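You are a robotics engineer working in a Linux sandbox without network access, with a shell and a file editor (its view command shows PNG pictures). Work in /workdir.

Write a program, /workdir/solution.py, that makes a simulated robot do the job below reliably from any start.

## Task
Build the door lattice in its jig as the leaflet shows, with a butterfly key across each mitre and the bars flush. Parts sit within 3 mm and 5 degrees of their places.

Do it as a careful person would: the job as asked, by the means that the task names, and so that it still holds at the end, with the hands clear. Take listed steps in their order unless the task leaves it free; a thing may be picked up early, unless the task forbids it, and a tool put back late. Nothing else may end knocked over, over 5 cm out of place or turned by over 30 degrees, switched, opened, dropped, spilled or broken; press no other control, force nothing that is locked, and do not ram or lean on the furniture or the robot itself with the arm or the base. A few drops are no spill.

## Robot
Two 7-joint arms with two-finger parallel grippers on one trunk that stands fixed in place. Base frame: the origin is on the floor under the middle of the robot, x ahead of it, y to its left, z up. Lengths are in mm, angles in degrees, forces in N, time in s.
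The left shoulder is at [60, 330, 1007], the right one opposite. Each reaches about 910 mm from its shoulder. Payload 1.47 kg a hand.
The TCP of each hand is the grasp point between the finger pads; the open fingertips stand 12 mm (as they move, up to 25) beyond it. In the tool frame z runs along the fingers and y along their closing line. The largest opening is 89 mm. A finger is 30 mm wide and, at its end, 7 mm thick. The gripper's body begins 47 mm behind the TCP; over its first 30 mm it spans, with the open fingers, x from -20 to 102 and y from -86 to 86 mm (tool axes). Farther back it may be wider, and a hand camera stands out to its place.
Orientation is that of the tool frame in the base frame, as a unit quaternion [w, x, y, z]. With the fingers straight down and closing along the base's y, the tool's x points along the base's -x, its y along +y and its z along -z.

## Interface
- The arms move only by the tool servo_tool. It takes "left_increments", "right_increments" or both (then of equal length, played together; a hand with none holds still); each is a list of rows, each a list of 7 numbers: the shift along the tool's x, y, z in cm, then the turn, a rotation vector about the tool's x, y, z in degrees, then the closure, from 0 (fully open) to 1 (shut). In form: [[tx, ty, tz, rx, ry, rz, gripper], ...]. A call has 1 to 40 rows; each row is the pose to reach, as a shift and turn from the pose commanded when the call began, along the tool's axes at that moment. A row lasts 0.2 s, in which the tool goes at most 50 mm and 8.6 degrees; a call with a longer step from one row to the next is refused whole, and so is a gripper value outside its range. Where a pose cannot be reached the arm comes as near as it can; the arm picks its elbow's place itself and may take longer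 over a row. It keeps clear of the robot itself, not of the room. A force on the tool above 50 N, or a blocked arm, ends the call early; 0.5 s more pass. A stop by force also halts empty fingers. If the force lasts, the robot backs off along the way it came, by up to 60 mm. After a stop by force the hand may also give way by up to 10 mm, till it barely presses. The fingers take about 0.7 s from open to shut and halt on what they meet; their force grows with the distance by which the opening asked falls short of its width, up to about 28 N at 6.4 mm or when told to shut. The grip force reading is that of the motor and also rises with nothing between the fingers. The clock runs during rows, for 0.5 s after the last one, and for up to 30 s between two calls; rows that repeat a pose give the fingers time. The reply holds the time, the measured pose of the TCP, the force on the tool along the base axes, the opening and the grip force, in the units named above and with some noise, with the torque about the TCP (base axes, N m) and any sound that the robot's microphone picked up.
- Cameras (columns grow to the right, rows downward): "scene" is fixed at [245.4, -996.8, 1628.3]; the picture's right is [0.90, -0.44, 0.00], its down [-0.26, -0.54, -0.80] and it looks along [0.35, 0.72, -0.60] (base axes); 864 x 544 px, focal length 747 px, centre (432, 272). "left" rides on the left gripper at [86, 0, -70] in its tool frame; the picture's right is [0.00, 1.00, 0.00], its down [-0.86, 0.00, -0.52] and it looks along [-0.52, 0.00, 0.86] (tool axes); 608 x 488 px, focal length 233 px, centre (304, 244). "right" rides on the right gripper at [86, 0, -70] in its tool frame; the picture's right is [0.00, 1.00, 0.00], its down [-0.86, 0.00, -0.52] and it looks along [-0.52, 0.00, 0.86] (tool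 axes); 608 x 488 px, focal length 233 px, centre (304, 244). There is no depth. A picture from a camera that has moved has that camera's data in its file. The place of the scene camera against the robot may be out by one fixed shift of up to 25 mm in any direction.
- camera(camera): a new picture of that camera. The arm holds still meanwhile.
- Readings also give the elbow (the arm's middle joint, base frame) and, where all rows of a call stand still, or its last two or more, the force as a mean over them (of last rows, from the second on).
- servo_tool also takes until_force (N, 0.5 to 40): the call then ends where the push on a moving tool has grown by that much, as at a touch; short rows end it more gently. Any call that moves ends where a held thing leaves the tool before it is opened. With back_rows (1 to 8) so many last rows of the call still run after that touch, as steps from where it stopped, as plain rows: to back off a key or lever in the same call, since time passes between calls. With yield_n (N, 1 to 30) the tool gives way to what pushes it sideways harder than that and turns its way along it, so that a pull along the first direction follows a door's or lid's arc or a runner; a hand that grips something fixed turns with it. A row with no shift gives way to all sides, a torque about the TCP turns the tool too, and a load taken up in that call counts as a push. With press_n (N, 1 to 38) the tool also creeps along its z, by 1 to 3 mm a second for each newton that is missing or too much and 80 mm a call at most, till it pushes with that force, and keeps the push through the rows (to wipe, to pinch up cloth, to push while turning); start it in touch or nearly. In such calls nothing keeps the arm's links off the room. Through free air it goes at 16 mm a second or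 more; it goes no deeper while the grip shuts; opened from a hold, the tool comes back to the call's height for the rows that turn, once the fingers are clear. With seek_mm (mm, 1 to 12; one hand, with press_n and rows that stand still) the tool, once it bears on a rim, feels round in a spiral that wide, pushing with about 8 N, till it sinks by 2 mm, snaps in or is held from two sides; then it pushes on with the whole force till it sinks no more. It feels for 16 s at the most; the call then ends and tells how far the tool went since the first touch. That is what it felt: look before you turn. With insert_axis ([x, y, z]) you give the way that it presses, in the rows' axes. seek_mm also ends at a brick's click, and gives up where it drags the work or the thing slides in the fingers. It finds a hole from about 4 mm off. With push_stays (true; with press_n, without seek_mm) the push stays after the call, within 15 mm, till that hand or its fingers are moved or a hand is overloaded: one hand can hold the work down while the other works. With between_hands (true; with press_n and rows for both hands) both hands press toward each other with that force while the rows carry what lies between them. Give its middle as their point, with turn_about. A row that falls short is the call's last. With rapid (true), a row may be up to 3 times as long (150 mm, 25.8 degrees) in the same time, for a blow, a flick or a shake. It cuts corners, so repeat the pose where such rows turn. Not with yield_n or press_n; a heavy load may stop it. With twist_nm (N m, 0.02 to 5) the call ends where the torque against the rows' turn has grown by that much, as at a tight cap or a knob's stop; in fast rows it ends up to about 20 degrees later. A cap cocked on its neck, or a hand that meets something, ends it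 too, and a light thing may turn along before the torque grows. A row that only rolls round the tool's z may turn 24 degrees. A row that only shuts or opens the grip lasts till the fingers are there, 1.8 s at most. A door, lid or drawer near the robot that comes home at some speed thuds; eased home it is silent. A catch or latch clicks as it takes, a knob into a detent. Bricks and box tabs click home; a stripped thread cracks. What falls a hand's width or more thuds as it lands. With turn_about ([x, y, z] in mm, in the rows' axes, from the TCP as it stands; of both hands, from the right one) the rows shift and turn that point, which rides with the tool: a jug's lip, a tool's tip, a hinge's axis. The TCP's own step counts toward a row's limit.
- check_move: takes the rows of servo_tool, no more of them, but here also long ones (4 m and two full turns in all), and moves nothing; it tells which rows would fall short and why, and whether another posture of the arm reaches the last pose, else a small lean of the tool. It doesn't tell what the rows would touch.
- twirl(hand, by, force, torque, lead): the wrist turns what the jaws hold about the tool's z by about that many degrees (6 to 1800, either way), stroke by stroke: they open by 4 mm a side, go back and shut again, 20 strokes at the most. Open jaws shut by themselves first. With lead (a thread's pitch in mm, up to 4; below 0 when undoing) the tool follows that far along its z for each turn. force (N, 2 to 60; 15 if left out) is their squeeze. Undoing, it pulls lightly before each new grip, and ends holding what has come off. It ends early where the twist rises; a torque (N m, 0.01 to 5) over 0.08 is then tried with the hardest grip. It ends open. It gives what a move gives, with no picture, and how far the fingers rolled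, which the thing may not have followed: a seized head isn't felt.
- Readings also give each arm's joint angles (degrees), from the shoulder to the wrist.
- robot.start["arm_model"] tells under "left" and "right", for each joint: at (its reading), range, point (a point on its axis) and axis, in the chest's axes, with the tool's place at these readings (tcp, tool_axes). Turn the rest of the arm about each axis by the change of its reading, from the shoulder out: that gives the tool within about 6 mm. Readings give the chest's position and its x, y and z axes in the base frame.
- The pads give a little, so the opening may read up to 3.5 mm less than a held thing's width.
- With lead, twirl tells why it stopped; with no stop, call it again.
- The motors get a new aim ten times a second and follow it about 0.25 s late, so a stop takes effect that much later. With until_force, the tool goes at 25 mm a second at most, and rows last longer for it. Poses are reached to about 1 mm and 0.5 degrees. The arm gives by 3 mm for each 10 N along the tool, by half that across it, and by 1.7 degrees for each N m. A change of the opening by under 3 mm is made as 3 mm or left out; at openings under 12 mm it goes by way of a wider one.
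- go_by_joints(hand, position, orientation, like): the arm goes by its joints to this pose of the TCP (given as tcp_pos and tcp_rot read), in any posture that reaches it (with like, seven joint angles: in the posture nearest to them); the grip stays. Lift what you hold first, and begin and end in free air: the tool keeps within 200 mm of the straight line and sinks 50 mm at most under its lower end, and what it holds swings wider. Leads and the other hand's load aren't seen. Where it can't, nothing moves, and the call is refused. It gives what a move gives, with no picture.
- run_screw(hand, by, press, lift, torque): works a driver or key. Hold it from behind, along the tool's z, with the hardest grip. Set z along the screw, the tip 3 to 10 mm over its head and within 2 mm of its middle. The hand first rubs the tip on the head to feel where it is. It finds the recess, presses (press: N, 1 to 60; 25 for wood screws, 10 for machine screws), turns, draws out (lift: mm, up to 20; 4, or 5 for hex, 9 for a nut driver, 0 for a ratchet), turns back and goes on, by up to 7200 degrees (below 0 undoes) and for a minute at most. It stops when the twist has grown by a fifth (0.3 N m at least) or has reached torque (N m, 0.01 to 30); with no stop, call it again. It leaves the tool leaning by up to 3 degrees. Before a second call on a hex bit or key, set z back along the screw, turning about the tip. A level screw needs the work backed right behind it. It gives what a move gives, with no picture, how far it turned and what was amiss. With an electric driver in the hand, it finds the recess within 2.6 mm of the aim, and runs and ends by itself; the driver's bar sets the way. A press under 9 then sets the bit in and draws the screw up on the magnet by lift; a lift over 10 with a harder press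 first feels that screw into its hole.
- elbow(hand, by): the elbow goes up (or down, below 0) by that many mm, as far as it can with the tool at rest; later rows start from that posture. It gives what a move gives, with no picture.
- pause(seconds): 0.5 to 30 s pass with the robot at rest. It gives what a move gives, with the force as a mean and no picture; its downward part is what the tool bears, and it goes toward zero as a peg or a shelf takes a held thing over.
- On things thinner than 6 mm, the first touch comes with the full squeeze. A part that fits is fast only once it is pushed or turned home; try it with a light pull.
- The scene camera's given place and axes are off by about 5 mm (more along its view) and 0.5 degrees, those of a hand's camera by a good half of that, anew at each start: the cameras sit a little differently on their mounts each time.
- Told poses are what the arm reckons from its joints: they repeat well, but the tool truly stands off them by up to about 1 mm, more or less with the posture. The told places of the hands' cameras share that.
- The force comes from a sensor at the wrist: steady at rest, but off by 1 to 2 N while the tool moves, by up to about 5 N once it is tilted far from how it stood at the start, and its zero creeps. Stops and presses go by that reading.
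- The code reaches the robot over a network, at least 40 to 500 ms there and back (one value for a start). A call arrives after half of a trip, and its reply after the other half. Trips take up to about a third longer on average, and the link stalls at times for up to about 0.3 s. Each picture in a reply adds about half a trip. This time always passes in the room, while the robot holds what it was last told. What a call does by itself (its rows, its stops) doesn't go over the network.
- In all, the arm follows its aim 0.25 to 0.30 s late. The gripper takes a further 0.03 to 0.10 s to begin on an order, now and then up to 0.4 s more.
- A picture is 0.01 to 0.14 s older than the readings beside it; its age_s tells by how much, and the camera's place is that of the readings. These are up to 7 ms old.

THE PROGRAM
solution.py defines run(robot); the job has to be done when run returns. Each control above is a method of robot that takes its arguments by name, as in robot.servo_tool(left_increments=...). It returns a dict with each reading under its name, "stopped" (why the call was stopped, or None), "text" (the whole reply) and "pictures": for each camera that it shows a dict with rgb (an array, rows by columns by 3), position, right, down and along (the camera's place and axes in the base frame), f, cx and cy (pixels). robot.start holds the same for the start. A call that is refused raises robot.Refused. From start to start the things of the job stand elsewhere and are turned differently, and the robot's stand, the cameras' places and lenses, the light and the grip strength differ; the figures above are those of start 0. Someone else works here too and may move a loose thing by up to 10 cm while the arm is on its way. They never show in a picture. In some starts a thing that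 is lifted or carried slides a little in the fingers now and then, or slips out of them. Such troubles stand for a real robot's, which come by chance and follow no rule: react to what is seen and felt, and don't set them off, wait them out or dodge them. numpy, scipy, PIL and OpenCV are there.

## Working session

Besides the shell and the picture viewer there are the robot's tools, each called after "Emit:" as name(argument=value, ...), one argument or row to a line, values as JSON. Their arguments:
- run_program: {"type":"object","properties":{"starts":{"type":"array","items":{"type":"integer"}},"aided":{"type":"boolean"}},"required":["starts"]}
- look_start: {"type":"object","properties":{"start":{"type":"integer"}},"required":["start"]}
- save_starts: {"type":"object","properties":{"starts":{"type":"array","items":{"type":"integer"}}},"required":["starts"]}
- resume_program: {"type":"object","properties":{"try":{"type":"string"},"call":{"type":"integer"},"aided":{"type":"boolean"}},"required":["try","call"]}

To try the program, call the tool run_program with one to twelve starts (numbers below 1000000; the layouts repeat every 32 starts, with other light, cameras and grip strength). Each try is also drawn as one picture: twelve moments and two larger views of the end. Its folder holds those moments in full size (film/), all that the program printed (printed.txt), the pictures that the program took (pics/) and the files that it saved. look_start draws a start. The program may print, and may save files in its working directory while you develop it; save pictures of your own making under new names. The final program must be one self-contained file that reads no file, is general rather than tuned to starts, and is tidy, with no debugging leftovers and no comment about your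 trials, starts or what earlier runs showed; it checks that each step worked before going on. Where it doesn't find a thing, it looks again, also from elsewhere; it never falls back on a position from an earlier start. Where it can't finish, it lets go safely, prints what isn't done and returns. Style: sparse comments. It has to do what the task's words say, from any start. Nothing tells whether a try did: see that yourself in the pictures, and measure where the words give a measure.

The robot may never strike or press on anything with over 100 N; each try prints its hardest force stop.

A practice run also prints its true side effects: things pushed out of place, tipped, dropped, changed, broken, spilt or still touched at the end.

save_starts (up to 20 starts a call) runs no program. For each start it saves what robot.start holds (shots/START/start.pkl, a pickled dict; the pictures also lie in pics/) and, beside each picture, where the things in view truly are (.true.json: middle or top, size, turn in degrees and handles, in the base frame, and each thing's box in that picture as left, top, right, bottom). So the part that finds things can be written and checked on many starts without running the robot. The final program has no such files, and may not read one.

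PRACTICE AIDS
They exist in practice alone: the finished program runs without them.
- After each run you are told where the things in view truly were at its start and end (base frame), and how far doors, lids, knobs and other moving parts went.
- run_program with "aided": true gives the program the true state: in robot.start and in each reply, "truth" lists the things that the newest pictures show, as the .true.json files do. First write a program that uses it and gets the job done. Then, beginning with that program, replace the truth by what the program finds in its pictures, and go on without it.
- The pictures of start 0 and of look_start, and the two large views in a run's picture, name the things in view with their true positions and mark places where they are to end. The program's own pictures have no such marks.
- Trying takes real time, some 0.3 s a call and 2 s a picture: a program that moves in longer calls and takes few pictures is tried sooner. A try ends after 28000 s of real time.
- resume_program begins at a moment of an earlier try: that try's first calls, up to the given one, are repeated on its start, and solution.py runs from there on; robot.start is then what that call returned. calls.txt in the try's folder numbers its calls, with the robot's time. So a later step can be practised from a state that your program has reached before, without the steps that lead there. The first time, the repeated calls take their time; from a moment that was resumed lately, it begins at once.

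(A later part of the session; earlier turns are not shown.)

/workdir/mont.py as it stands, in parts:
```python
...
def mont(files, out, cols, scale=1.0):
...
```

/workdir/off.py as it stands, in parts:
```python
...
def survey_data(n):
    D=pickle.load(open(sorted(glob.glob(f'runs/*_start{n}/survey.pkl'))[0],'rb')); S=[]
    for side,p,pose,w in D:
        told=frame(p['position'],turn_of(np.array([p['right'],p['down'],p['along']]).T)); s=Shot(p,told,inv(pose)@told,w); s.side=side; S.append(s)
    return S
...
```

```bash
cd /workdir && ls -la . src && cat src/a_core.py src/b_vision.py
```

```text
.:
total 104
drwxr-xr-x  8 agent agent  4096 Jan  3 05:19 .
drwxr-xr-x 22 root  root   4096 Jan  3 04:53 ..
-rw-r--r--  1 agent agent  3922 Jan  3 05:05 ex_base.py
-rw-r--r--  1 agent agent  1866 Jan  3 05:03 geo.py
-rw-r--r--  1 agent agent   570 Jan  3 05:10 m1.py
-rw-r--r--  1 agent agent   947 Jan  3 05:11 m2.py
-rw-r--r--  1 agent agent  1016 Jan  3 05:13 m3.py
-rw-r--r--  1 agent agent  9443 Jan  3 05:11 meas.py
-rw-r--r--  1 agent agent   534 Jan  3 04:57 mont.py
-rw-r--r--  1 agent agent   870 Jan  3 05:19 off.py
drwxr-xr-x  2 agent agent  4096 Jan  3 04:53 pics
drwxr-xr-x 40 agent agent  4096 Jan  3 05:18 runs
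drwxr-xr-x 34 agent agent  4096 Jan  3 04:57 shots
-rw-r--r--  1 agent agent 24754 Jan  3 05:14 solution.py
drwxr-xr-x  2 agent agent  4096 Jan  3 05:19 src
drwxr-xr-x  3 agent agent  4096 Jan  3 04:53 start0
-rw-r--r--  1 agent agent   306 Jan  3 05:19 t1.py
drwxr-xr-x  2 agent agent  4096 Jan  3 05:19 tmp

src:
total 48
drwxr-xr-x 2 agent agent 4096 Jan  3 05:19 .
drwxr-xr-x 8 agent agent 4096 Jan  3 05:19 ..
-rw-r--r-- 1 agent agent 8353 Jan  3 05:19 a_core.py
-rw-r--r-- 1 agent agent 9979 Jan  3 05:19 b_vision.py
-rw-r--r-- 1 agent agent 6783 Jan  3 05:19 c_find.py
-rw-r--r-- 1 agent agent 5605 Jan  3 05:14 d_arm.py
"""Builds the door lattice in its jig: rails, butterfly keys, lower bars, upper bars.

Poses are 4x4 matrices in the base frame (mm); angles are in degrees. A part's own frame has
its origin in the middle of its underside, x along its length and z up.
"""
import itertools

import cv2
import numpy as np
from scipy.ndimage import gaussian_filter1d
from scipy.spatial import cKDTree
from scipy.spatial.transform import Rotation

BENCH_HEIGHT = 740.0
JIG_HALF, JIG_FLOOR, JIG_PLATE = 145.0, 8.0, 11.0
FRAME_TOP = 30.0
RAIL_OFFSET = 109.0
BAR_LINES = (-66.0, -26.0, 26.0, 66.0)
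FULL_OPENING = 89.0


# Geometry

def frame(position=(0, 0, 0), turn=(0, 0, 0)):
    pose = np.eye(4)
    pose[:3, :3] = cv2.Rodrigues(np.radians(np.asarray(turn, float)))[0]
    pose[:3, 3] = position
    return pose


def flat(x, y, z, yaw=0.0):
    return frame((x, y, z), (0, 0, yaw))


def leaning(position, heading, lean):
    """Tool pose with the fingers pointing down and, by the lean, toward the heading."""
    return flat(*position, heading) @ frame(turn=(0, -lean, 0)) @ np.diag([1.0, -1, -1, 1])


def inv(pose):
    return np.linalg.inv(pose)


def apply(pose, points):
    return np.asarray(points, float) @ pose[:3, :3].T + pose[:3, 3]


def raised(pose, height):
    return frame((0, 0, height)) @ pose


def turn_of(pose):
    return Rotation.from_matrix(pose[:3, :3]).as_rotvec(degrees=True)


def yaw_of(pose):
    return np.degrees(np.arctan2(pose[1, 0], pose[0, 0]))


def apart(a, b):
    step = inv(a) @ b
    return np.linalg.norm(step[:3, 3]), np.linalg.norm(turn_of(step))


def wrap(angle):
    return (angle + 180) % 360 - 180


def unit(vectors):
    return vectors / np.linalg.norm(vectors, axis=-1, keepdims=True).clip(1e-12)


def box(x0, x1, y0, y1, z0, z1):
    return [(x0, y0), (x1, y0), (x1, y1), (x0, y1)], z0, z1


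def corners_of(prisms):
    return np.array([[(*xy, z) for z in (z0, z1) for xy in outline]
                     for outline, z0, z1 in prisms], float)


def half_spaces(corners):
    a, b, c = (corners[:, i] for i in ([0, 1, 2, 3, 0, 4], [1, 2, 3, 0, 1, 5], [4, 5, 6, 7, 2, 6]))
    normals = unit(np.cross(b - a, c - a))
    normals *= np.sign(((a - corners.mean(1, keepdims=True)) * normals).sum(2, keepdims=True))
    return normals, (normals * a).sum(2)


def rays_hit(points, directions, normals, offsets):
    size = (len(points), *offsets.shape)
    normals = normals.reshape(-1, 3).T
    rate = (directions @ normals).reshape(size)
    rate[np.abs(rate) < 1e-9] = 1e-9
    reach = (offsets - (points @ normals).reshape(size)) / rate
    return (np.where(rate < 0, reach, 0).max(2) < np.where(rate > 0, reach, 1e9).min(2)).any(1)


class Shape:
    """A solid made of four-sided prisms, with sample points along its true edges."""

    def __init__(self, prisms, spacing):
        self.corners = corners_of(prisms)
        self.low, self.high = self.corners.min((0, 1)), self.corners.max((0, 1))
        self.hull = corners_of([box(*np.column_stack([self.low, self.high]).ravel())])[0]
        self.faces, self.hull_faces = half_spaces(self.corners), half_spaces(self.hull[None])
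        sides = [(i + k, (i + 1) % 4 + k) for i in range(4) for k in (0, 4)]
        sides += [(i, i + 4) for i in range(4)]
        points, tangents = [], []
        for corner, (i, j) in itertools.product(self.corners, sides):
            count = max(1, int(np.linalg.norm(corner[j] - corner[i]) / spacing))
            points += [corner[i] + (corner[j] - corner[i]) * (k + 0.5) / count for k in range(count)]
            tangents += [corner[j] - corner[i]] * count
        points, tangents = np.array(points), unit(np.array(tangents))
        u = unit(np.cross(tangents, [0.3, 0.5, 0.81]))
        v = np.cross(tangents, u)
        solid = sum(self.contains(points + 0.03 * (np.cos(a) * u + np.sin(a) * v)).astype(int)
                    for a in np.arange(24) * np.pi / 12)
        keep = np.flatnonzero((solid != 12) & (solid < 24))
        doubles = cKDTree(points[keep]).query_pairs(0.4 * spacing, output_type="ndarray")
        keep = np.delete(keep, doubles[:, 1])
        self.points, self.tangents = points[keep], tangents[keep]
        self.convex = solid[keep] < 12

    def contains(self, points):
        normals, offsets = self.faces
        depth = (points @ normals.reshape(-1, 3).T).reshape(len(points), *offsets.shape)
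        return (depth <= offsets + 1e-9).all(2).any(1)

    def hides(self, points, eye, skin):
        directions = unit(eye - points)
        hidden = rays_hit(points, directions, *self.hull_faces)
        hidden[hidden] = rays_hit(points[hidden], directions[hidden],
                                  self.faces[0], self.faces[1] - skin)
        return hidden


def jig_prisms():
    outer, inner, end, floor, top = 144.75, 125.5, 70.2, 7.6, 16.6
    prisms = [box(-outer, outer, -outer, outer, 0, floor)]
    for a, b in itertools.product((1, -1), repeat=2):
        prisms += [box(a * inner, a * outer, b * end, b * outer, floor, top),
                   box(a * end, a * inner, b * inner, b * outer, floor, top)]
    return prisms


def rack_prisms():
    half_x, half_y, slot, floor, top = 112.8, 130.8, 100.25, 5.0, 9.6
    walls = [-half_y, *(32 * (k - 3.5) + s * 5 for k in range(8) for s in (-1, 1)), half_y]
    return ([box(-half_x, half_x, -half_y, half_y, 0, floor)]
            + [box(s * slot, s * half_x, -half_y, half_y, floor, top) for s in (1, -1)]
            + [box(-slot, slot, a, b, floor, top) for a, b in zip(walls[::2], walls[1::2])])


def teeth(half_length, half_gap):
    ends = [-half_length, *(line + s * half_gap for line in BAR_LINES for s in (-1, 1)), half_length]
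    return list(zip(ends[::2], ends[1::2]))


def rail_prisms():
    """The side with the pockets faces +y."""
    top, socket_floor, end = 22.0, 14.0, 70.33
    prisms = [box(-end, end, -16, 10, 0, top), box(-end, end, 10, 16, 0, 4)]
    prisms += [box(a, b, 10, 16, 4, top) for a, b in teeth(end, 4.33)[1:-1]]
    tip, heel = np.array([124.8, -16]), np.array([92.8, 16])
    along, inward, middle = unit(heel - tip), unit(np.array([-1.0, -1])), (tip + heel) / 2
    waist = [middle + s * 4.92 * along for s in (-1, 1)]
    wing = [middle + s * 8.4 * along + 14.2 * inward for s in (-1, 1)]
    foot = (wing[0][0], -16)
    pieces = [([(end, -16), tip, heel, (end, 16)], 0, socket_floor),
              ([foot, tip, waist[0], wing[0]], socket_floor, top),
              ([(end, -16), foot, wing[0], wing[1]], socket_floor, top),
              ([wing[1], waist[1], heel, (end, 16)], socket_floor, top),
              ([(end, -16), wing[1], (end, 16), (end, 0)], socket_floor, top)]
    return prisms + [(np.array(outline) * (s, 1), z0, z1) for s in (1, -1) for outline, z0, z1 in pieces]


def key_prisms():
    return [([(0, -4.42), (s * 13.85, -7.8), (s * 13.85, 7.8), (0, 4.42)], 0.2, 16.8) for s in (1, -1)]


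def bar_prisms(notches_up):
    spine, comb = ((0.1, 8.7), (8.7, 17.9)) if notches_up else ((9.3, 17.9), (0.1, 9.3))
    return ([box(-98.15, 98.15, -3.96, 3.96, *spine)]
            + [box(a, b, -3.96, 3.96, *comb) for a, b in teeth(98.15, 4.58)])


SHAPES = {"jig": Shape(jig_prisms(), 3.0), "rack": Shape(rack_prisms(), 3.5),
          "rail": Shape(rail_prisms(), 1.8), "key": Shape(key_prisms(), 0.9),
          "lower bar": Shape(bar_prisms(True), 1.5), "upper bar": Shape(bar_prisms(False), 1.5)}


class Thing:
    def __init__(self, kind, pose, settled=False):
        self.kind, self.pose, self.settled = kind, pose, settled

    @property
    def shape(self):
        return SHAPES[self.kind]


def tip_length(opening):
    return np.interp(opening, [0, 18, 36, 53, 71, 89], [25.0, 25.5, 24.7, 22.6, 18.6, 12.5])


def hand_boxes(opening):
    """Pads, ribs, links, body and camera of a hand, in its tool frame."""
    tip, inner = tip_length(opening), opening / 2
    boxes = []
    for s in (1, -1):
        boxes += [box(-15, 15, s * inner, s * (inner + 6.6), tip - 42, tip),
                  box(-8.5, 8.5, s * inner, s * (inner + 12.5), tip - 42, tip - 7),
                  box(-17, 17, s * inner, s * (inner + 20), tip - 55, tip - 36),
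                  box(-18, 18, s * inner, s * min(86, inner + 58), -47, tip - 54)]
    return boxes + [box(-24, 28, -65, 65, -77, -47), box(-38, 38, -65, 65, -150, -77),
                    box(66, 104, -20, 20, -100, -58)]


# Fitting shapes to the edges in pictures

def finger_outline(opening):
    """Points and tangents along the silhouette of the open fingers, in the tool frame."""
    inner, tip = opening / 2, tip_length(opening)
    points, tangents = [], []
    for (a, b, count), s in itertools.product(FINGER_EDGES, (1, -1)):
        a, b = (np.add(end, (0, inner, tip)) * (1, s, 1) for end in (a, b))
        points += list(np.linspace(a, b, count))
        tangents += [unit(b - a)] * count
    return np.array(points), np.array(tangents)


FINGER_EDGES = [((-10, 0, -0.8), (9, 0, -0.8), 20), ((-14.6, 0, -34), (-14.6, 0, -6), 30),
                ((14.5, 3.0, -0.8), (14.5, 5.6, -0.8), 8), ((15, 7.2, -15), (15, 7.2, -4), 15)]


class Shot:
    """A picture of a hand camera, with the best known pose of that camera."""

    def __init__(self, picture, camera, mount, opening):
        self.image = np.asarray(picture["rgb"], np.float32)
        self.focal, self.centre = picture["f"], np.array([picture["cx"], picture["cy"]]) - 0.5
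        self.camera, self.mount, self.opening = camera, mount, opening
        self.grey = np.ones(3)
        mask = np.ones(self.image.shape[:2], np.uint8)
        mask[2:-2, 2:-2] = 0
        for corners in corners_of(hand_boxes(opening)[:9]):
            outline = self.project(apply(self.tool, corners)).astype(np.int32)
            cv2.fillConvexPoly(mask, cv2.convexHull(outline), 1)
        self.free = cv2.dilate(mask, np.ones((11, 11))) == 0

    @property
    def tool(self):
        return self.camera @ inv(self.mount)

    @property
    def eye(self):
        return self.camera[:3, 3]

    def project(self, points):
        local = (points - self.eye) @ self.camera[:3, :3]
        return self.centre + self.focal * local[..., :2] / local[..., 2:].clip(1.0)

    def sees(self, pixels):
        column, row = np.moveaxis(np.rint(pixels).astype(int), -1, 0)
        rows, columns = self.free.shape
        return self.free[row.clip(0, rows - 1), column.clip(0, columns - 1)]

    def sample(self, pixels, method=cv2.INTER_CUBIC):
        pixels = pixels.astype(np.float32)
        return cv2.remap(self.image, pixels[..., 0], pixels[..., 1], method,
                         borderMode=cv2.BORDER_REPLICATE)

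    def trace(self, points, tangents):
        pixels = self.project(points)
        along = unit(self.project(points + 0.1 * tangents) - pixels)
        return pixels, along, along[:, ::-1] * (1, -1)

    def in_sight(self, points, owner, things):
        index = np.flatnonzero(self.sees(self.project(points)))
        for other in things:
            if len(index):
                local = inv(other.pose)
                index = index[~other.shape.hides(apply(local, points[index]), apply(local, self.eye),
                                                 0.02 if other is owner else 0.0)]
        return index

    def clear_edges(self, things, wanted):
        """For each wanted thing, its edge samples that are in sight and apart from other edges."""
        spans = {t: self.project(apply(t.pose, t.shape.hull)) for t in things}

        def overlap(a, b):
            return (spans[a].min(0) < spans[b].max(0) + 4).all() and (spans[b].min(0) < spans[a].max(0) + 4).all()

        visible, traces = {}, []
        for thing in things:
            if any(overlap(thing, other) for other in wanted):
                points = apply(thing.pose, thing.shape.points)
                index = self.in_sight(points, thing, [t for t in things if overlap(t, thing)])
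                visible[thing] = index
                traces.append(self.trace(points[index], thing.shape.tangents[index] @ thing.pose[:3, :3].T))
        pixels, _, normals = (np.vstack(column) for column in zip(*traces))
        alone = np.ones(len(pixels), bool)
        pairs = cKDTree(pixels).query_pairs(3.0, output_type="ndarray")
        for own, other in (pairs.T, pairs.T[::-1]):
            alone[own[np.abs(((pixels[own] - pixels[other]) * normals[own]).sum(1)) > 0.5]] = False
        parts = np.split(alone, np.cumsum([len(index) for index in visible.values()])[:-1])
        return {t: index[ok] for (t, index), ok in zip(visible.items(), parts) if t in wanted}

    def match(self, points, tangents, span):
        """Offset (px) from each edge sample to the edge nearby, its weight, and px per mm of shift."""
        pixels, along, normals = self.trace(points, tangents)
        steps = np.arange(-span - 2.5, span + 2.6, 0.5)
        line = pixels[:, None] + steps[:, None] * normals[:, None]
        profile = sum(self.sample(line + k * along[:, None]) for k in (-1, 0, 1)) / 3
        slope = 2 * np.linalg.norm(gaussian_filter1d(profile, 1.3, axis=1, order=1), axis=2)
        peaks = (slope >= np.roll(slope, 1, 1)) & (slope > np.roll(slope, -1, 1)) & (np.abs(steps) <= span)
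        best = (slope * peaks * np.exp(-0.85 * (steps / span) ** 2)).argmax(1).clip(1, len(steps) - 2)
        rows = np.arange(len(best))
        before, peak, after = (slope[rows, best + k] for k in (-1, 0, 1))
        offset = steps[best] + (0.25 * (before - after) / np.minimum(before - 2 * peak + after, -1e-6)).clip(-1, 1)
        weight = np.where(peaks[rows, best] & (peak > 3.5), np.minimum(peak / 15, 1), 0)
        axes = self.camera[:3, :3]
        depth = (points - self.eye) @ axes[:, 2]
        gain = np.column_stack([self.focal * normals, -((pixels - self.centre) * normals).sum(1)])
        return offset, weight, gain / depth[:, None] @ axes.T


def edge_samples(thing, index):
    """Points, tangents and weights; edges in corners or on the ground are blurred by shadows."""
    points = apply(thing.pose, thing.shape.points[index])
    ground = apply(thing.pose, thing.shape.hull)[:, 2].min() + 1.0
    weights = np.where(thing.shape.convex[index] & (points[:, 2] > ground), 1.0, 0.25)
    return points, thing.shape.tangents[index] @ thing.pose[:3, :3].T, weights


def robust_step(pivot, prior, freedom, matches, span):
    """The motion, in the pivot's axes, that best closes the matched offsets."""
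    points, offset, weight, gain = (np.concatenate(column) for column in zip(*matches))
    gain = gain @ pivot[:3, :3]
    slope = np.column_stack([gain, np.radians(np.cross(apply(inv(pivot), points), gain))])
    gone = inv(prior) @ pivot
    gone, stiffness = np.r_[gone[:3, 3], turn_of(gone)], np.maximum(freedom, 1e-4) ** -2.0
    step = np.zeros(6)
    for scale in np.geomspace(span, max(0.3, span / 5), 6):
        trust = weight / (1 + ((offset - slope @ step) / scale) ** 2)
        step = np.linalg.solve(slope.T @ (slope * trust[:, None]) + np.diag(stiffness),
                               slope.T @ (trust * offset) - stiffness * gone)
    return pivot @ frame(step[:3], step[3:]) @ inv(pivot)


def fit_thing(thing, shots, things, freedom, spans=(5, 3, 2, 1.5), pivot=None):
    """Moves the thing onto its edges; freedom is the spread of shifts and turns at the pivot."""
    things = [t for t in things if t is not thing] + [thing]
    if pivot is None:
        pivot = flat(*apply(thing.pose, thing.shape.hull).mean(0), yaw_of(thing.pose))
    prior = pivot
    for count, span in enumerate(spans):
        if count % 2 == 0:
            seen = [(shot, shot.clear_edges(things, [thing])[thing]) for shot in shots]
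        matches = []
        for shot, index in seen:
            if len(index):
                points, tangents, weights = edge_samples(thing, index)
                offset, weight, gain = shot.match(points, tangents, span)
                matches.append((points, offset, weight * weights, gain))
        if not matches:
            return 0.0
        motion = robust_step(pivot, prior, freedom, matches, span)
        thing.pose, pivot = motion @ thing.pose, motion @ pivot
    return support(thing, seen)


def support(thing, seen):
    """Share of the expected edges that are there, for the worse of two edge directions."""
    found, lengthwise = [], []
    for shot, index in seen:
        if len(index):
            points, tangents, weights = edge_samples(thing, index)
            offset, weight, _ = shot.match(points, tangents, 3)
            sharp = weights == 1
            found += list(((np.abs(offset) < 0.8) & (weight > 0))[sharp])
            lengthwise += list(np.abs(thing.shape.tangents[index[sharp], 0]) > 0.9)
    found, lengthwise = np.array(found, bool), np.array(lengthwise, bool)
    shares = [found[group].mean() for group in (lengthwise, ~lengthwise) if group.sum() >= 8]
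    return min(shares, default=0.0)


def fit_camera(shot, things, freedom=(0.5, 0.5, 0.5, 0.04, 0.04, 0.04), spans=(3, 2, 1.5)):
    """Corrects the camera's pose by the things whose places are settled."""
    wanted = [t for t in things if t.settled]
    samples = [edge_samples(t, index) for t, index in shot.clear_edges(things, wanted).items()]
    points, tangents, weights = (np.concatenate(column) for column in zip(*samples))
    near = np.linalg.norm(points - shot.eye, axis=1) < 2.2 * (shot.eye[2] - points[:, 2])
    points, tangents, weights = points[near], tangents[near], weights[near]
    start = shot.camera
    for span in spans if len(points) > 40 else ():
        offset, weight, gain = shot.match(points, tangents, span)
        matches = [(points, offset, weight * weights, -gain)]
        shot.camera = robust_step(shot.camera, start, freedom, matches, span) @ shot.camera


def fit_mount(shots, mount):
    """The camera's pose in the tool frame, from where the open fingers show."""
    start = mount
    for span in (16, 10, 6, 4, 2, 1.5):
        matches = []
        for shot in shots:
            points, tangents = finger_outline(shot.opening)
            tool = shot.camera @ inv(mount)
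            offset, weight, gain = shot.match(apply(tool, points), tangents @ tool[:3, :3].T, span)
            matches.append((points, offset, weight / len(shots), -gain @ tool[:3, :3]))
        mount = robust_step(mount, start, (8, 8, 8, 0, 0, 0), matches, span) @ mount
    return mount
```

```bash
cd /workdir && cat src/c_find.py src/d_arm.py off.py t1.py mont.py; cat solution.py | tail -60
```

```text
# Finding things

def tint(kind, colours):
    """From 0 to 1: how well colours, taken relative to the jig's grey, suit the kind."""
    red, green, blue = np.moveaxis(np.log(colours.clip(1e-3)), -1, 0)

    def ramp(value, low, high):
        return np.clip((value - low) / (high - low), 0, 1)

    if kind in ("jig", "rack"):
        return ramp(red + blue - 2 * green, -0.5, 0.0) * ramp(blue - red, 0.75, 0.45)
    if kind == "rail":
        return ramp(red - green, 0.14, 0.28)
    return ramp(red - blue, 0.08, 0.22) * ramp(red - green, -0.12, 0.0) * ramp(green, -0.35, 0.15)


class TopView:
    """The pictures, laid together on a level plane."""

    def __init__(self, shots, kind, centre, half, height, cell):
        self.cell, self.origin = cell, np.subtract(centre, half)
        xs, ys = (np.arange(c - h, c + h, cell) for c, h in zip(centre, half))
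        grid = np.stack([*np.meshgrid(xs, ys, indexing="ij"), np.full((len(xs), len(ys)), height)], -1)
        layers, total = np.zeros((*grid.shape[:2], 3)), np.zeros(grid.shape[:2])
        for shot in shots:
            pixels = shot.project(grid)
            weight = shot.sees(pixels) * (-unit(grid - shot.eye)[..., 2]) ** 6
            if not weight.any():
                continue
            colours = shot.sample(pixels, cv2.INTER_LINEAR)
            smooth = cv2.GaussianBlur(np.log(colours + 15), (0, 0), 0.9)
            slope = (cv2.Sobel(smooth, -1, 0, 1) + 1j * cv2.Sobel(smooth, -1, 1, 0)) / 8
            doubled = (slope ** 2).sum(2)
            doubled /= np.abs(doubled) + 0.03 ** 2
            layers += weight[..., None] * np.dstack([tint(kind, colours / shot.grey), doubled.real, doubled.imag])
            total += weight
        layers /= total[..., None].clip(1e-9)
        self.tint, self.edges = layers[..., 0].astype(np.float32), layers[..., 1] + 1j * layers[..., 2]

    def at(self, layer, points):
        index = np.rint((points - self.origin) / self.cell).astype(int).clip(0, np.array(layer.shape) - 1)
        return layer[index[..., 0], index[..., 1]]


def footprint(shape, pose, cell, half):
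    image = np.zeros((2 * half + 1, 2 * half + 1), np.uint8)
    for corners in apply(pose, shape.corners):
        outline = np.rint((corners[:, 1::-1] / cell + half) * 16).astype(np.int32)
        cv2.fillConvexPoly(image, cv2.convexHull(outline), 1, shift=4)
    return image


def likely_places(view, shape, lying, taken, most):
    """Places and yaws where a patch of the right tint has the thing's outline."""
    radius = np.linalg.norm(apply(lying, shape.hull)[:, :2], axis=1).max()
    half = int(radius / view.cell) + 4
    free = view.tint.copy()
    for thing in taken:
        outline = (apply(thing.pose, thing.shape.hull)[:, :2] - view.origin)[:, ::-1] / view.cell
        cv2.fillConvexPoly(free, cv2.convexHull(np.rint(outline).astype(np.int32)), 0)
    best, yaws = np.zeros(free.shape), np.zeros(free.shape)
    for yaw in np.arange(-90, 90, 4 if radius > 50 else 15):
        inside = footprint(shape, flat(0, 0, 0, yaw) @ lying, view.cell, half)
        ring = cv2.dilate(inside, np.ones((5, 5))) - inside
        score = cv2.filter2D(free, -1, (inside / inside.sum() - 0.7 * ring / ring.sum()).astype(np.float32),
                             borderType=cv2.BORDER_CONSTANT)
        yaws[score > best] = yaw
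        best = np.maximum(best, score)
    cells = np.dstack([*np.indices(best.shape), np.zeros(best.shape)]) * view.cell + (*view.origin, 0)
    size = np.abs(apply(lying, shape.hull)).max(0)[:2]
    for _ in range(most):
        peak = np.unravel_index(best.argmax(), best.shape)
        if best[peak] < 0.22:
            return
        place = flat(*cells[peak], yaws[peak])
        yield place
        best[(np.abs(apply(inv(place), cells)[..., :2]) < size + 7).all(2)] = 0


def snap_to_edges(shots, kind, place, lying):
    """The pose near this place at which the outline of the top face meets most edges."""
    shape = SHAPES[kind]
    points, tangents = apply(lying, shape.points), shape.tangents @ lying[:3, :3].T
    top = np.flatnonzero((points[:, 2] > points[:, 2].max() - (4 if kind == "key" else 1))
                         & (np.abs(tangents[:, 2]) < 0.5))
    top = top[::1 + len(top) // 300]
    points, doubled = points[top], -(tangents[top, 0] + 1j * tangents[top, 1]) ** 2
    crosswise = np.abs(tangents[top, 0]) < 0.9
    weights = np.where(crosswise, 1 / max(crosswise.sum(), 1), 1 / max((~crosswise).sum(), 1))
    radius = np.linalg.norm(points[:, :2], axis=1).max()
    half = np.abs(points @ place[:3, :3].T).max(0)[:2] + 25
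    view = TopView(shots, kind, place[:2, 3], half, place[2, 3] + points[:, 2].mean(), 1.0)
    shifts = np.array(list(itertools.product(range(-12, 13), range(-7, 8), [0]))) @ place[:3, :3].T
    yaws = np.arange(-5, 5.1, 0.5) if radius > 50 else np.arange(-90, 90, 4.0)
    if kind == "rail" or (radius > 50 and lying[2, 2] < 0.9):
        yaws = np.r_[yaws, yaws + 180]
    options = []
    for yaw in yaws:
        pose = place @ flat(0, 0, 0, yaw)
        edges = view.at(view.edges, (apply(pose, points) + shifts[:, None])[..., :2])
        scores = (edges @ (weights * np.conj(doubled * np.exp(2j * np.radians(yaw_of(pose)))))).real
        options.append((scores.max(), frame(shifts[scores.argmax()]) @ pose @ lying))
    return max(options, key=lambda option: option[0])[1]


def nearest_shots(shots, thing, count):
    points = apply(thing.pose, thing.shape.points[::10])

    def worth(shot):
        return np.mean(shot.sees(shot.project(points)) / np.linalg.norm(points - shot.eye, axis=1) ** 3)

    return sorted(shots, key=worth, reverse=True)[:count]


def find(kind, count, shots, things, centre, half, level, lying=np.eye(4), tries=6):
    """Up to count things of a kind, other than those known, that rest at this level."""
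    shape, found = SHAPES[kind], []
    fixture = kind in ("jig", "rack")
    view = TopView(shots, kind, centre, half, level + apply(lying, shape.hull)[:, 2].max(),
                   4.0 if fixture else 2.5)
    taken = [t for t in things if fixture or t.kind not in ("jig", "rack")]
    taken = [t for t in taken if apply(t.pose, t.shape.hull)[:, 2].max() > level + 3]
    for place in likely_places(view, shape, lying, taken, count + tries):
        place = raised(place, level)
        thing = Thing(kind, place @ lying)
        near = nearest_shots(shots, thing, 3)
        thing.pose = snap_to_edges(near, kind, place, lying)
        thing.support = fit_thing(thing, near, things + found, (9, 9, 1.0, 0, 0, 9), spans=(4, 3, 2, 1.5))
        if thing.support > 0.5:
            found.append(thing)
        else: print('  reject', kind, thing.pose[:3,3], round(thing.support,2))  # DBG
        if len(found) == count:
            break
    return found


# Arms

class Trouble(Exception):
    """A step that didn't work out and may be tried again."""


class Arm:
    def __init__(self, robot, side):
        self.robot, self.side = robot, side
        self.sign = 1 if side == "left" else -1
        model, chest = robot.start["arm_model"][side], np.array(robot.start["chest position"])
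        self.zero, self.limits = np.array(model["at"]), np.array(model["range"])
        self.points, self.axes = np.array(model["point"]) + chest, unit(np.array(model["axis"]))
        self.rest = frame(model["tcp"] + chest, turn_of(np.array(model["tool_axes"]).T))
        self.shoulder = self.points[0]
        self.length = (np.linalg.norm(self.points[3] - self.shoulder)
                       + np.linalg.norm(self.points[4] - self.points[3]))
        wrist = apply(inv(self.rest), self.points[4])
        self.wrist_back, self.wrist_aside = -wrist[2], np.hypot(*wrist[:2])
        self.closure, self.mount, self.mount_error = 0.0, None, np.eye(4)
        self.held, self.grip = None, None
        self.read(robot.start)

    def read(self, reply):
        w, x, y, z = reply[self.side + "_tcp_rot"]
        self.pose = frame(reply[self.side + "_tcp_pos"], Rotation.from_quat([x, y, z, w]).as_rotvec(degrees=True))
        self.joints = np.array(reply[self.side + "_joint angles"])
        self.opening = reply[self.side + "_width"]
        self.force = np.array(reply[self.side + "_ft_force"])
        return reply["stopped"]

    def forward(self, joints):
        motion, points, axes = np.eye(4), [], []
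        for point, axis, angle in zip(self.points, self.axes, joints - self.zero):
            points.append(apply(motion, point))
            axes.append(motion[:3, :3] @ axis)
            link = frame(turn=axis * angle)
            link[:3, 3] = point - link[:3, :3] @ point
            motion = motion @ link
        return motion @ self.rest, np.array(points), np.array(axes)

    def slack(self, poses):
        """How far the arm is from being stretched straight at these tool poses."""
        along = poses[..., :3, 2]
        offset = poses[..., :3, 3] - self.wrist_back * along - self.shoulder
        aside = np.linalg.norm(np.cross(offset, along), axis=-1) - self.wrist_aside
        return self.length - np.hypot((offset * along).sum(-1), aside)

    def twist(self, poses):
        """The tool's heading, counted from the direction in which the arm reaches."""
        offset = poses[..., :3, 3] - self.wrist_back * poses[..., :3, 2] - self.shoulder
        return wrap(np.degrees(np.arctan2(poses[..., 0, 1], -poses[..., 1, 1])
                               - np.arctan2(offset[..., 1], offset[..., 0])))

    def posture(self, pose):
        """Joint angles that reach the pose with the elbow up and the wrist straight, or None."""
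        offset = pose[:3, 3] - self.wrist_back * pose[:3, 2] - self.shoulder
        joints = np.array([np.degrees(np.arctan2(offset[1], offset[0])) * self.axes[0, 2], 25, 0, 95, 0, 50,
                           -self.twist(pose) * (self.axes[6] @ self.rest[:3, 2])])
        low, high = self.limits[:, 0] + 6, self.limits[:, 1] - 6
        low[3] = 27
        for count in range(50):
            reached, points, axes = self.forward(joints)
            error = np.r_[(pose - reached)[:3, 3] / 300, np.radians(turn_of(pose @ inv(reached)))]
            if count > 20 and np.abs(error).max() < 3e-4:
                return joints
            slope = np.vstack([np.cross(axes, reached[:3, 3] - points).T / 300, axes.T])
            ease = -np.radians(joints) * (0, 0, 0.5, 0, 0.12, 0, 0) * (count < 20)
            step = ease + slope.T @ np.linalg.solve(slope @ slope.T + 1e-4 * np.eye(6), error - slope @ ease)
            joints = np.clip(joints + np.degrees(step) * min(1, 0.4 / (np.abs(step).max() + 1e-9)), low, high)
        return None

    def play(self, poses, **options):
        rows = []
        for pose in poses:
            step = inv(self.pose) @ pose
            rows.append([float(v) for v in (*step[:3, 3] / 10, *turn_of(step), self.closure)])
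        return self.read(self.robot.servo_tool(**{self.side + "_increments": rows}, **options))

    def line(self, start, goal, stride):
        distance, angle = apart(start, goal)
        count = int(max(1, np.ceil(distance / stride), np.ceil(angle / 6)))
        step = inv(start) @ goal
        return [start @ frame(step[:3, 3] * k, turn_of(step) * k)
                for k in np.arange(1, min(count, 36) + 1) / min(count, 36)]

    def glide(self, goal, stride=20.0, **options):
        """Goes straight to the pose, by stride mm a row; tells why it was stopped, if it was."""
        return self.play(self.line(self.pose, goal, stride) + [goal], **options)

    def open_to(self, opening):
        self.closure = float(np.clip(1 - opening / FULL_OPENING, 0, 1))
        self.play([self.pose] * 2)

    def jump(self, goal, joints):
        x, y, z, w = (float(v) for v in Rotation.from_matrix(goal[:3, :3]).as_quat())
        return self.read(self.robot.go_by_joints(hand=self.side, position=goal[:3, 3].tolist(),
                                                 orientation=[w, x, y, z], like=joints.tolist()))

    def shoot(self):
        picture = self.robot.camera(camera=self.side)["pictures"][self.side]
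        axes = np.array([picture["right"], picture["down"], picture["along"]]).T
        told = frame(picture["position"], turn_of(axes))
        if self.mount is None:
            return Shot(picture, told, inv(self.pose) @ told, self.opening)
        return Shot(picture, told @ self.mount_error, self.mount, self.opening)
import glob,pickle,time,sys
exec(''.join(open(f).read() for f in sorted(glob.glob('src/[a-y]_*.py'))))
from mont import mont
np.set_printoptions(precision=2,suppress=True,linewidth=170)
def survey_data(n):
    D=pickle.load(open(sorted(glob.glob(f'runs/*_start{n}/survey.pkl'))[0],'rb')); S=[]
    for side,p,pose,w in D:
        told=frame(p['position'],turn_of(np.array([p['right'],p['down'],p['along']]).T)); s=Shot(p,told,inv(pose)@told,w); s.side=side; S.append(s)
    return S
def draw(shot,things,sc=2,gam=.8):
    im=cv2.resize((255*(shot.image[...,::-1].clip(0,255)/255.)**gam).astype(np.uint8),None,fx=sc,fy=sc,interpolation=cv2.INTER_CUBIC)
    for t in things:
        P=apply(t.pose,t.shape.points); i=shot.in_sight(P,t,things)
        for u in ((shot.project(P[i])+.5)*sc).astype(int): im[u[1],u[0]]=(0,255,255) if t.settled else (255,0,255)
    return im
from off import *
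for n in map(int,sys.argv[1:]):
    S=survey_data(n); out=f'{n}'
    for s in S[:2]:
        t=time.time(); f=find('jig',1,[s],[],(650,0),(350,600),740)
        out+=' | '+' '.join(f'{j.pose[:3,3]} {yaw_of(j.pose):.1f} {j.support:.2f}' for j in f)+f' {time.time()-t:.1f}s'
    print(out)
import sys, cv2, numpy as np
def mont(files, out, cols, scale=1.0):
    ims=[cv2.imread(f) if isinstance(f,str) else f for f in files]
    ims=[cv2.resize(i,None,fx=scale,fy=scale,interpolation=cv2.INTER_AREA if scale<1 else cv2.INTER_CUBIC) for i in ims]
    h=max(i.shape[0] for i in ims); w=max(i.shape[1] for i in ims)
    rows=(len(ims)+cols-1)//cols
    M=np.zeros((rows*h,cols*w,3),np.uint8)
    for k,i in enumerate(ims):
        M[(k//cols)*h:(k//cols)*h+i.shape[0],(k%cols)*w:(k%cols)*w+i.shape[1]]=i
    cv2.imwrite(out,M)
            if count > 20 and np.abs(error).max() < 3e-4:
                return joints
            slope = np.vstack([np.cross(axes, reached[:3, 3] - points).T / 300, axes.T])
            ease = -np.radians(joints) * (0, 0, 0.5, 0, 0.12, 0, 0) * (count < 20)
            step = ease + slope.T @ np.linalg.solve(slope @ slope.T + 1e-4 * np.eye(6), error - slope @ ease)
            joints = np.clip(joints + np.degrees(step) * min(1, 0.4 / (np.abs(step).max() + 1e-9)), low, high)
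        return None

    def play(self, poses, **options):
        rows = []
        for pose in poses:
            step = inv(self.pose) @ pose
            rows.append([float(v) for v in (*step[:3, 3] / 10, *turn_of(step), self.closure)])
        return self.read(self.robot.servo_tool(**{self.side + "_increments": rows}, **options))

    def line(self, start, goal, stride):
        distance, angle = apart(start, goal)
        count = int(max(1, np.ceil(distance / stride), np.ceil(angle / 6)))
        step = inv(start) @ goal
        return [start @ frame(step[:3, 3] * k, turn_of(step) * k)
                for k in np.arange(1, min(count, 36) + 1) / min(count, 36)]

    def glide(self, goal, stride=20.0, **options):
        """Goes straight to the pose, by stride mm a row; tells why it was stopped, if it was."""
        return self.play(self.line(self.pose, goal, stride) + [goal], **options)

    def open_to(self, opening):
        self.closure = float(np.clip(1 - opening / FULL_OPENING, 0, 1))
        self.play([self.pose] * 2)

    def jump(self, goal, joints):
        x, y, z, w = (float(v) for v in Rotation.from_matrix(goal[:3, :3]).as_quat())
        return self.read(self.robot.go_by_joints(hand=self.side, position=goal[:3, 3].tolist(),
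                                                 orientation=[w, x, y, z], like=joints.tolist()))

    def shoot(self):
        picture = self.robot.camera(camera=self.side)["pictures"][self.side]
        axes = np.array([picture["right"], picture["down"], picture["along"]]).T
        told = frame(picture["position"], turn_of(axes))
        if self.mount is None:
            return Shot(picture, told, inv(self.pose) @ told, self.opening)
        return Shot(picture, told @ self.mount_error, self.mount, self.opening)
import pickle
def run(robot):
    arms=[Arm(robot,s) for s in ('left','right')]; out=[]
    def go(a,T,shoot=True):
        q=a.posture(T)
        if q is None: print('no ik',T[:3,3]); return
        try: st=a.jump(T,q)
        except robot.Refused as e: print('refused',e,T[:3,3],q); return
        if st or abs(a.joints-q).max()>8: print(st,q.round(),a.joints)
        if shoot:
            a.read(robot.pause(seconds=0.5))
            p=dict(robot.camera(camera=a.side)['pictures'][a.side]); out.append((a.side,p,a.pose,a.opening))
    for a in arms: go(a,leaning((480,230*a.sign,1040),0,26))
    for a in arms:
        for x,y in ((450,70),(450,270),(450,470),(640,470),(640,270),(640,70)):
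            go(a,leaning((x,y*a.sign+20,920),0,15))
        go(a,leaning((400,520*a.sign,1000),0,10),False)
    pickle.dump(out,open('survey.pkl','wb'))
```

```bash
cd /workdir && cat > v1.py <<'EOF'
from off import *
ims=[]
for n in (0,6,15,17,23,29):
    S=survey_data(n)
    ims+=[s.image[...,::-1].astype(np.uint8) for s in S[:2]]
mont(ims,'tmp/ov.png',4,0.8)
EOF
OMP_NUM_THREADS=1 python v1.py; ls runs | head -50; ls runs/*start15* 
```

```text
002_start1
004_start0
005_start15
006_start15
007_start15
008_start4
009_start0
009_start1
009_start10
009_start12
009_start14
009_start15
009_start22
009_start24
009_start27
009_start29
009_start5
009_start7
010_start11
010_start13
010_start16
010_start17
010_start2
010_start3
010_start4
010_start6
010_start8
010_start9
011_start18
011_start19
011_start20
011_start21
011_start23
011_start25
011_start26
011_start28
011_start30
011_start31
runs/005_start15:
calls.txt
film
film.png
p000.pkl
p001.pkl
p002.pkl
p003.pkl
p004.pkl
p005.pkl
p006.pkl
p007.pkl
p008.pkl
p009.pkl
p010.pkl
p011.pkl
p012.pkl
pics
printed.txt
solution.py

runs/006_start15:
calls.txt
film
film.png
p000.pkl
p001.pkl
p002.pkl
p003.pkl
p004.pkl
p005.pkl
p006.pkl
p007.pkl
p008.pkl
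p009.pkl
p010.pkl
p011.pkl
p012.pkl
p013.pkl
p014.pkl
p015.pkl
p016.pkl
p017.pkl
p018.pkl
p019.pkl
p020.pkl
p021.pkl
p022.pkl
p023.pkl
p024.pkl
p025.pkl
p026.pkl
p027.pkl
p028.pkl
p029.pkl
pics
printed.txt
solution.py

runs/007_start15:
calls.txt
film
film.png
p000.pkl
p001.pkl
p002.pkl
p003.pkl
p004.pkl
p005.pkl
p006.pkl
p007.pkl
p008.pkl
p009.pkl
p010.pkl
p011.pkl
p012.pkl
p013.pkl
p014.pkl
p015.pkl
p016.pkl
p017.pkl
p018.pkl
p019.pkl
p020.pkl
p021.pkl
p022.pkl
p023.pkl
p024.pkl
p025.pkl
pics
printed.txt
solution.py

runs/009_start15:
calls.txt
film
film.png
pics
printed.txt
solution.py
survey.pkl
```

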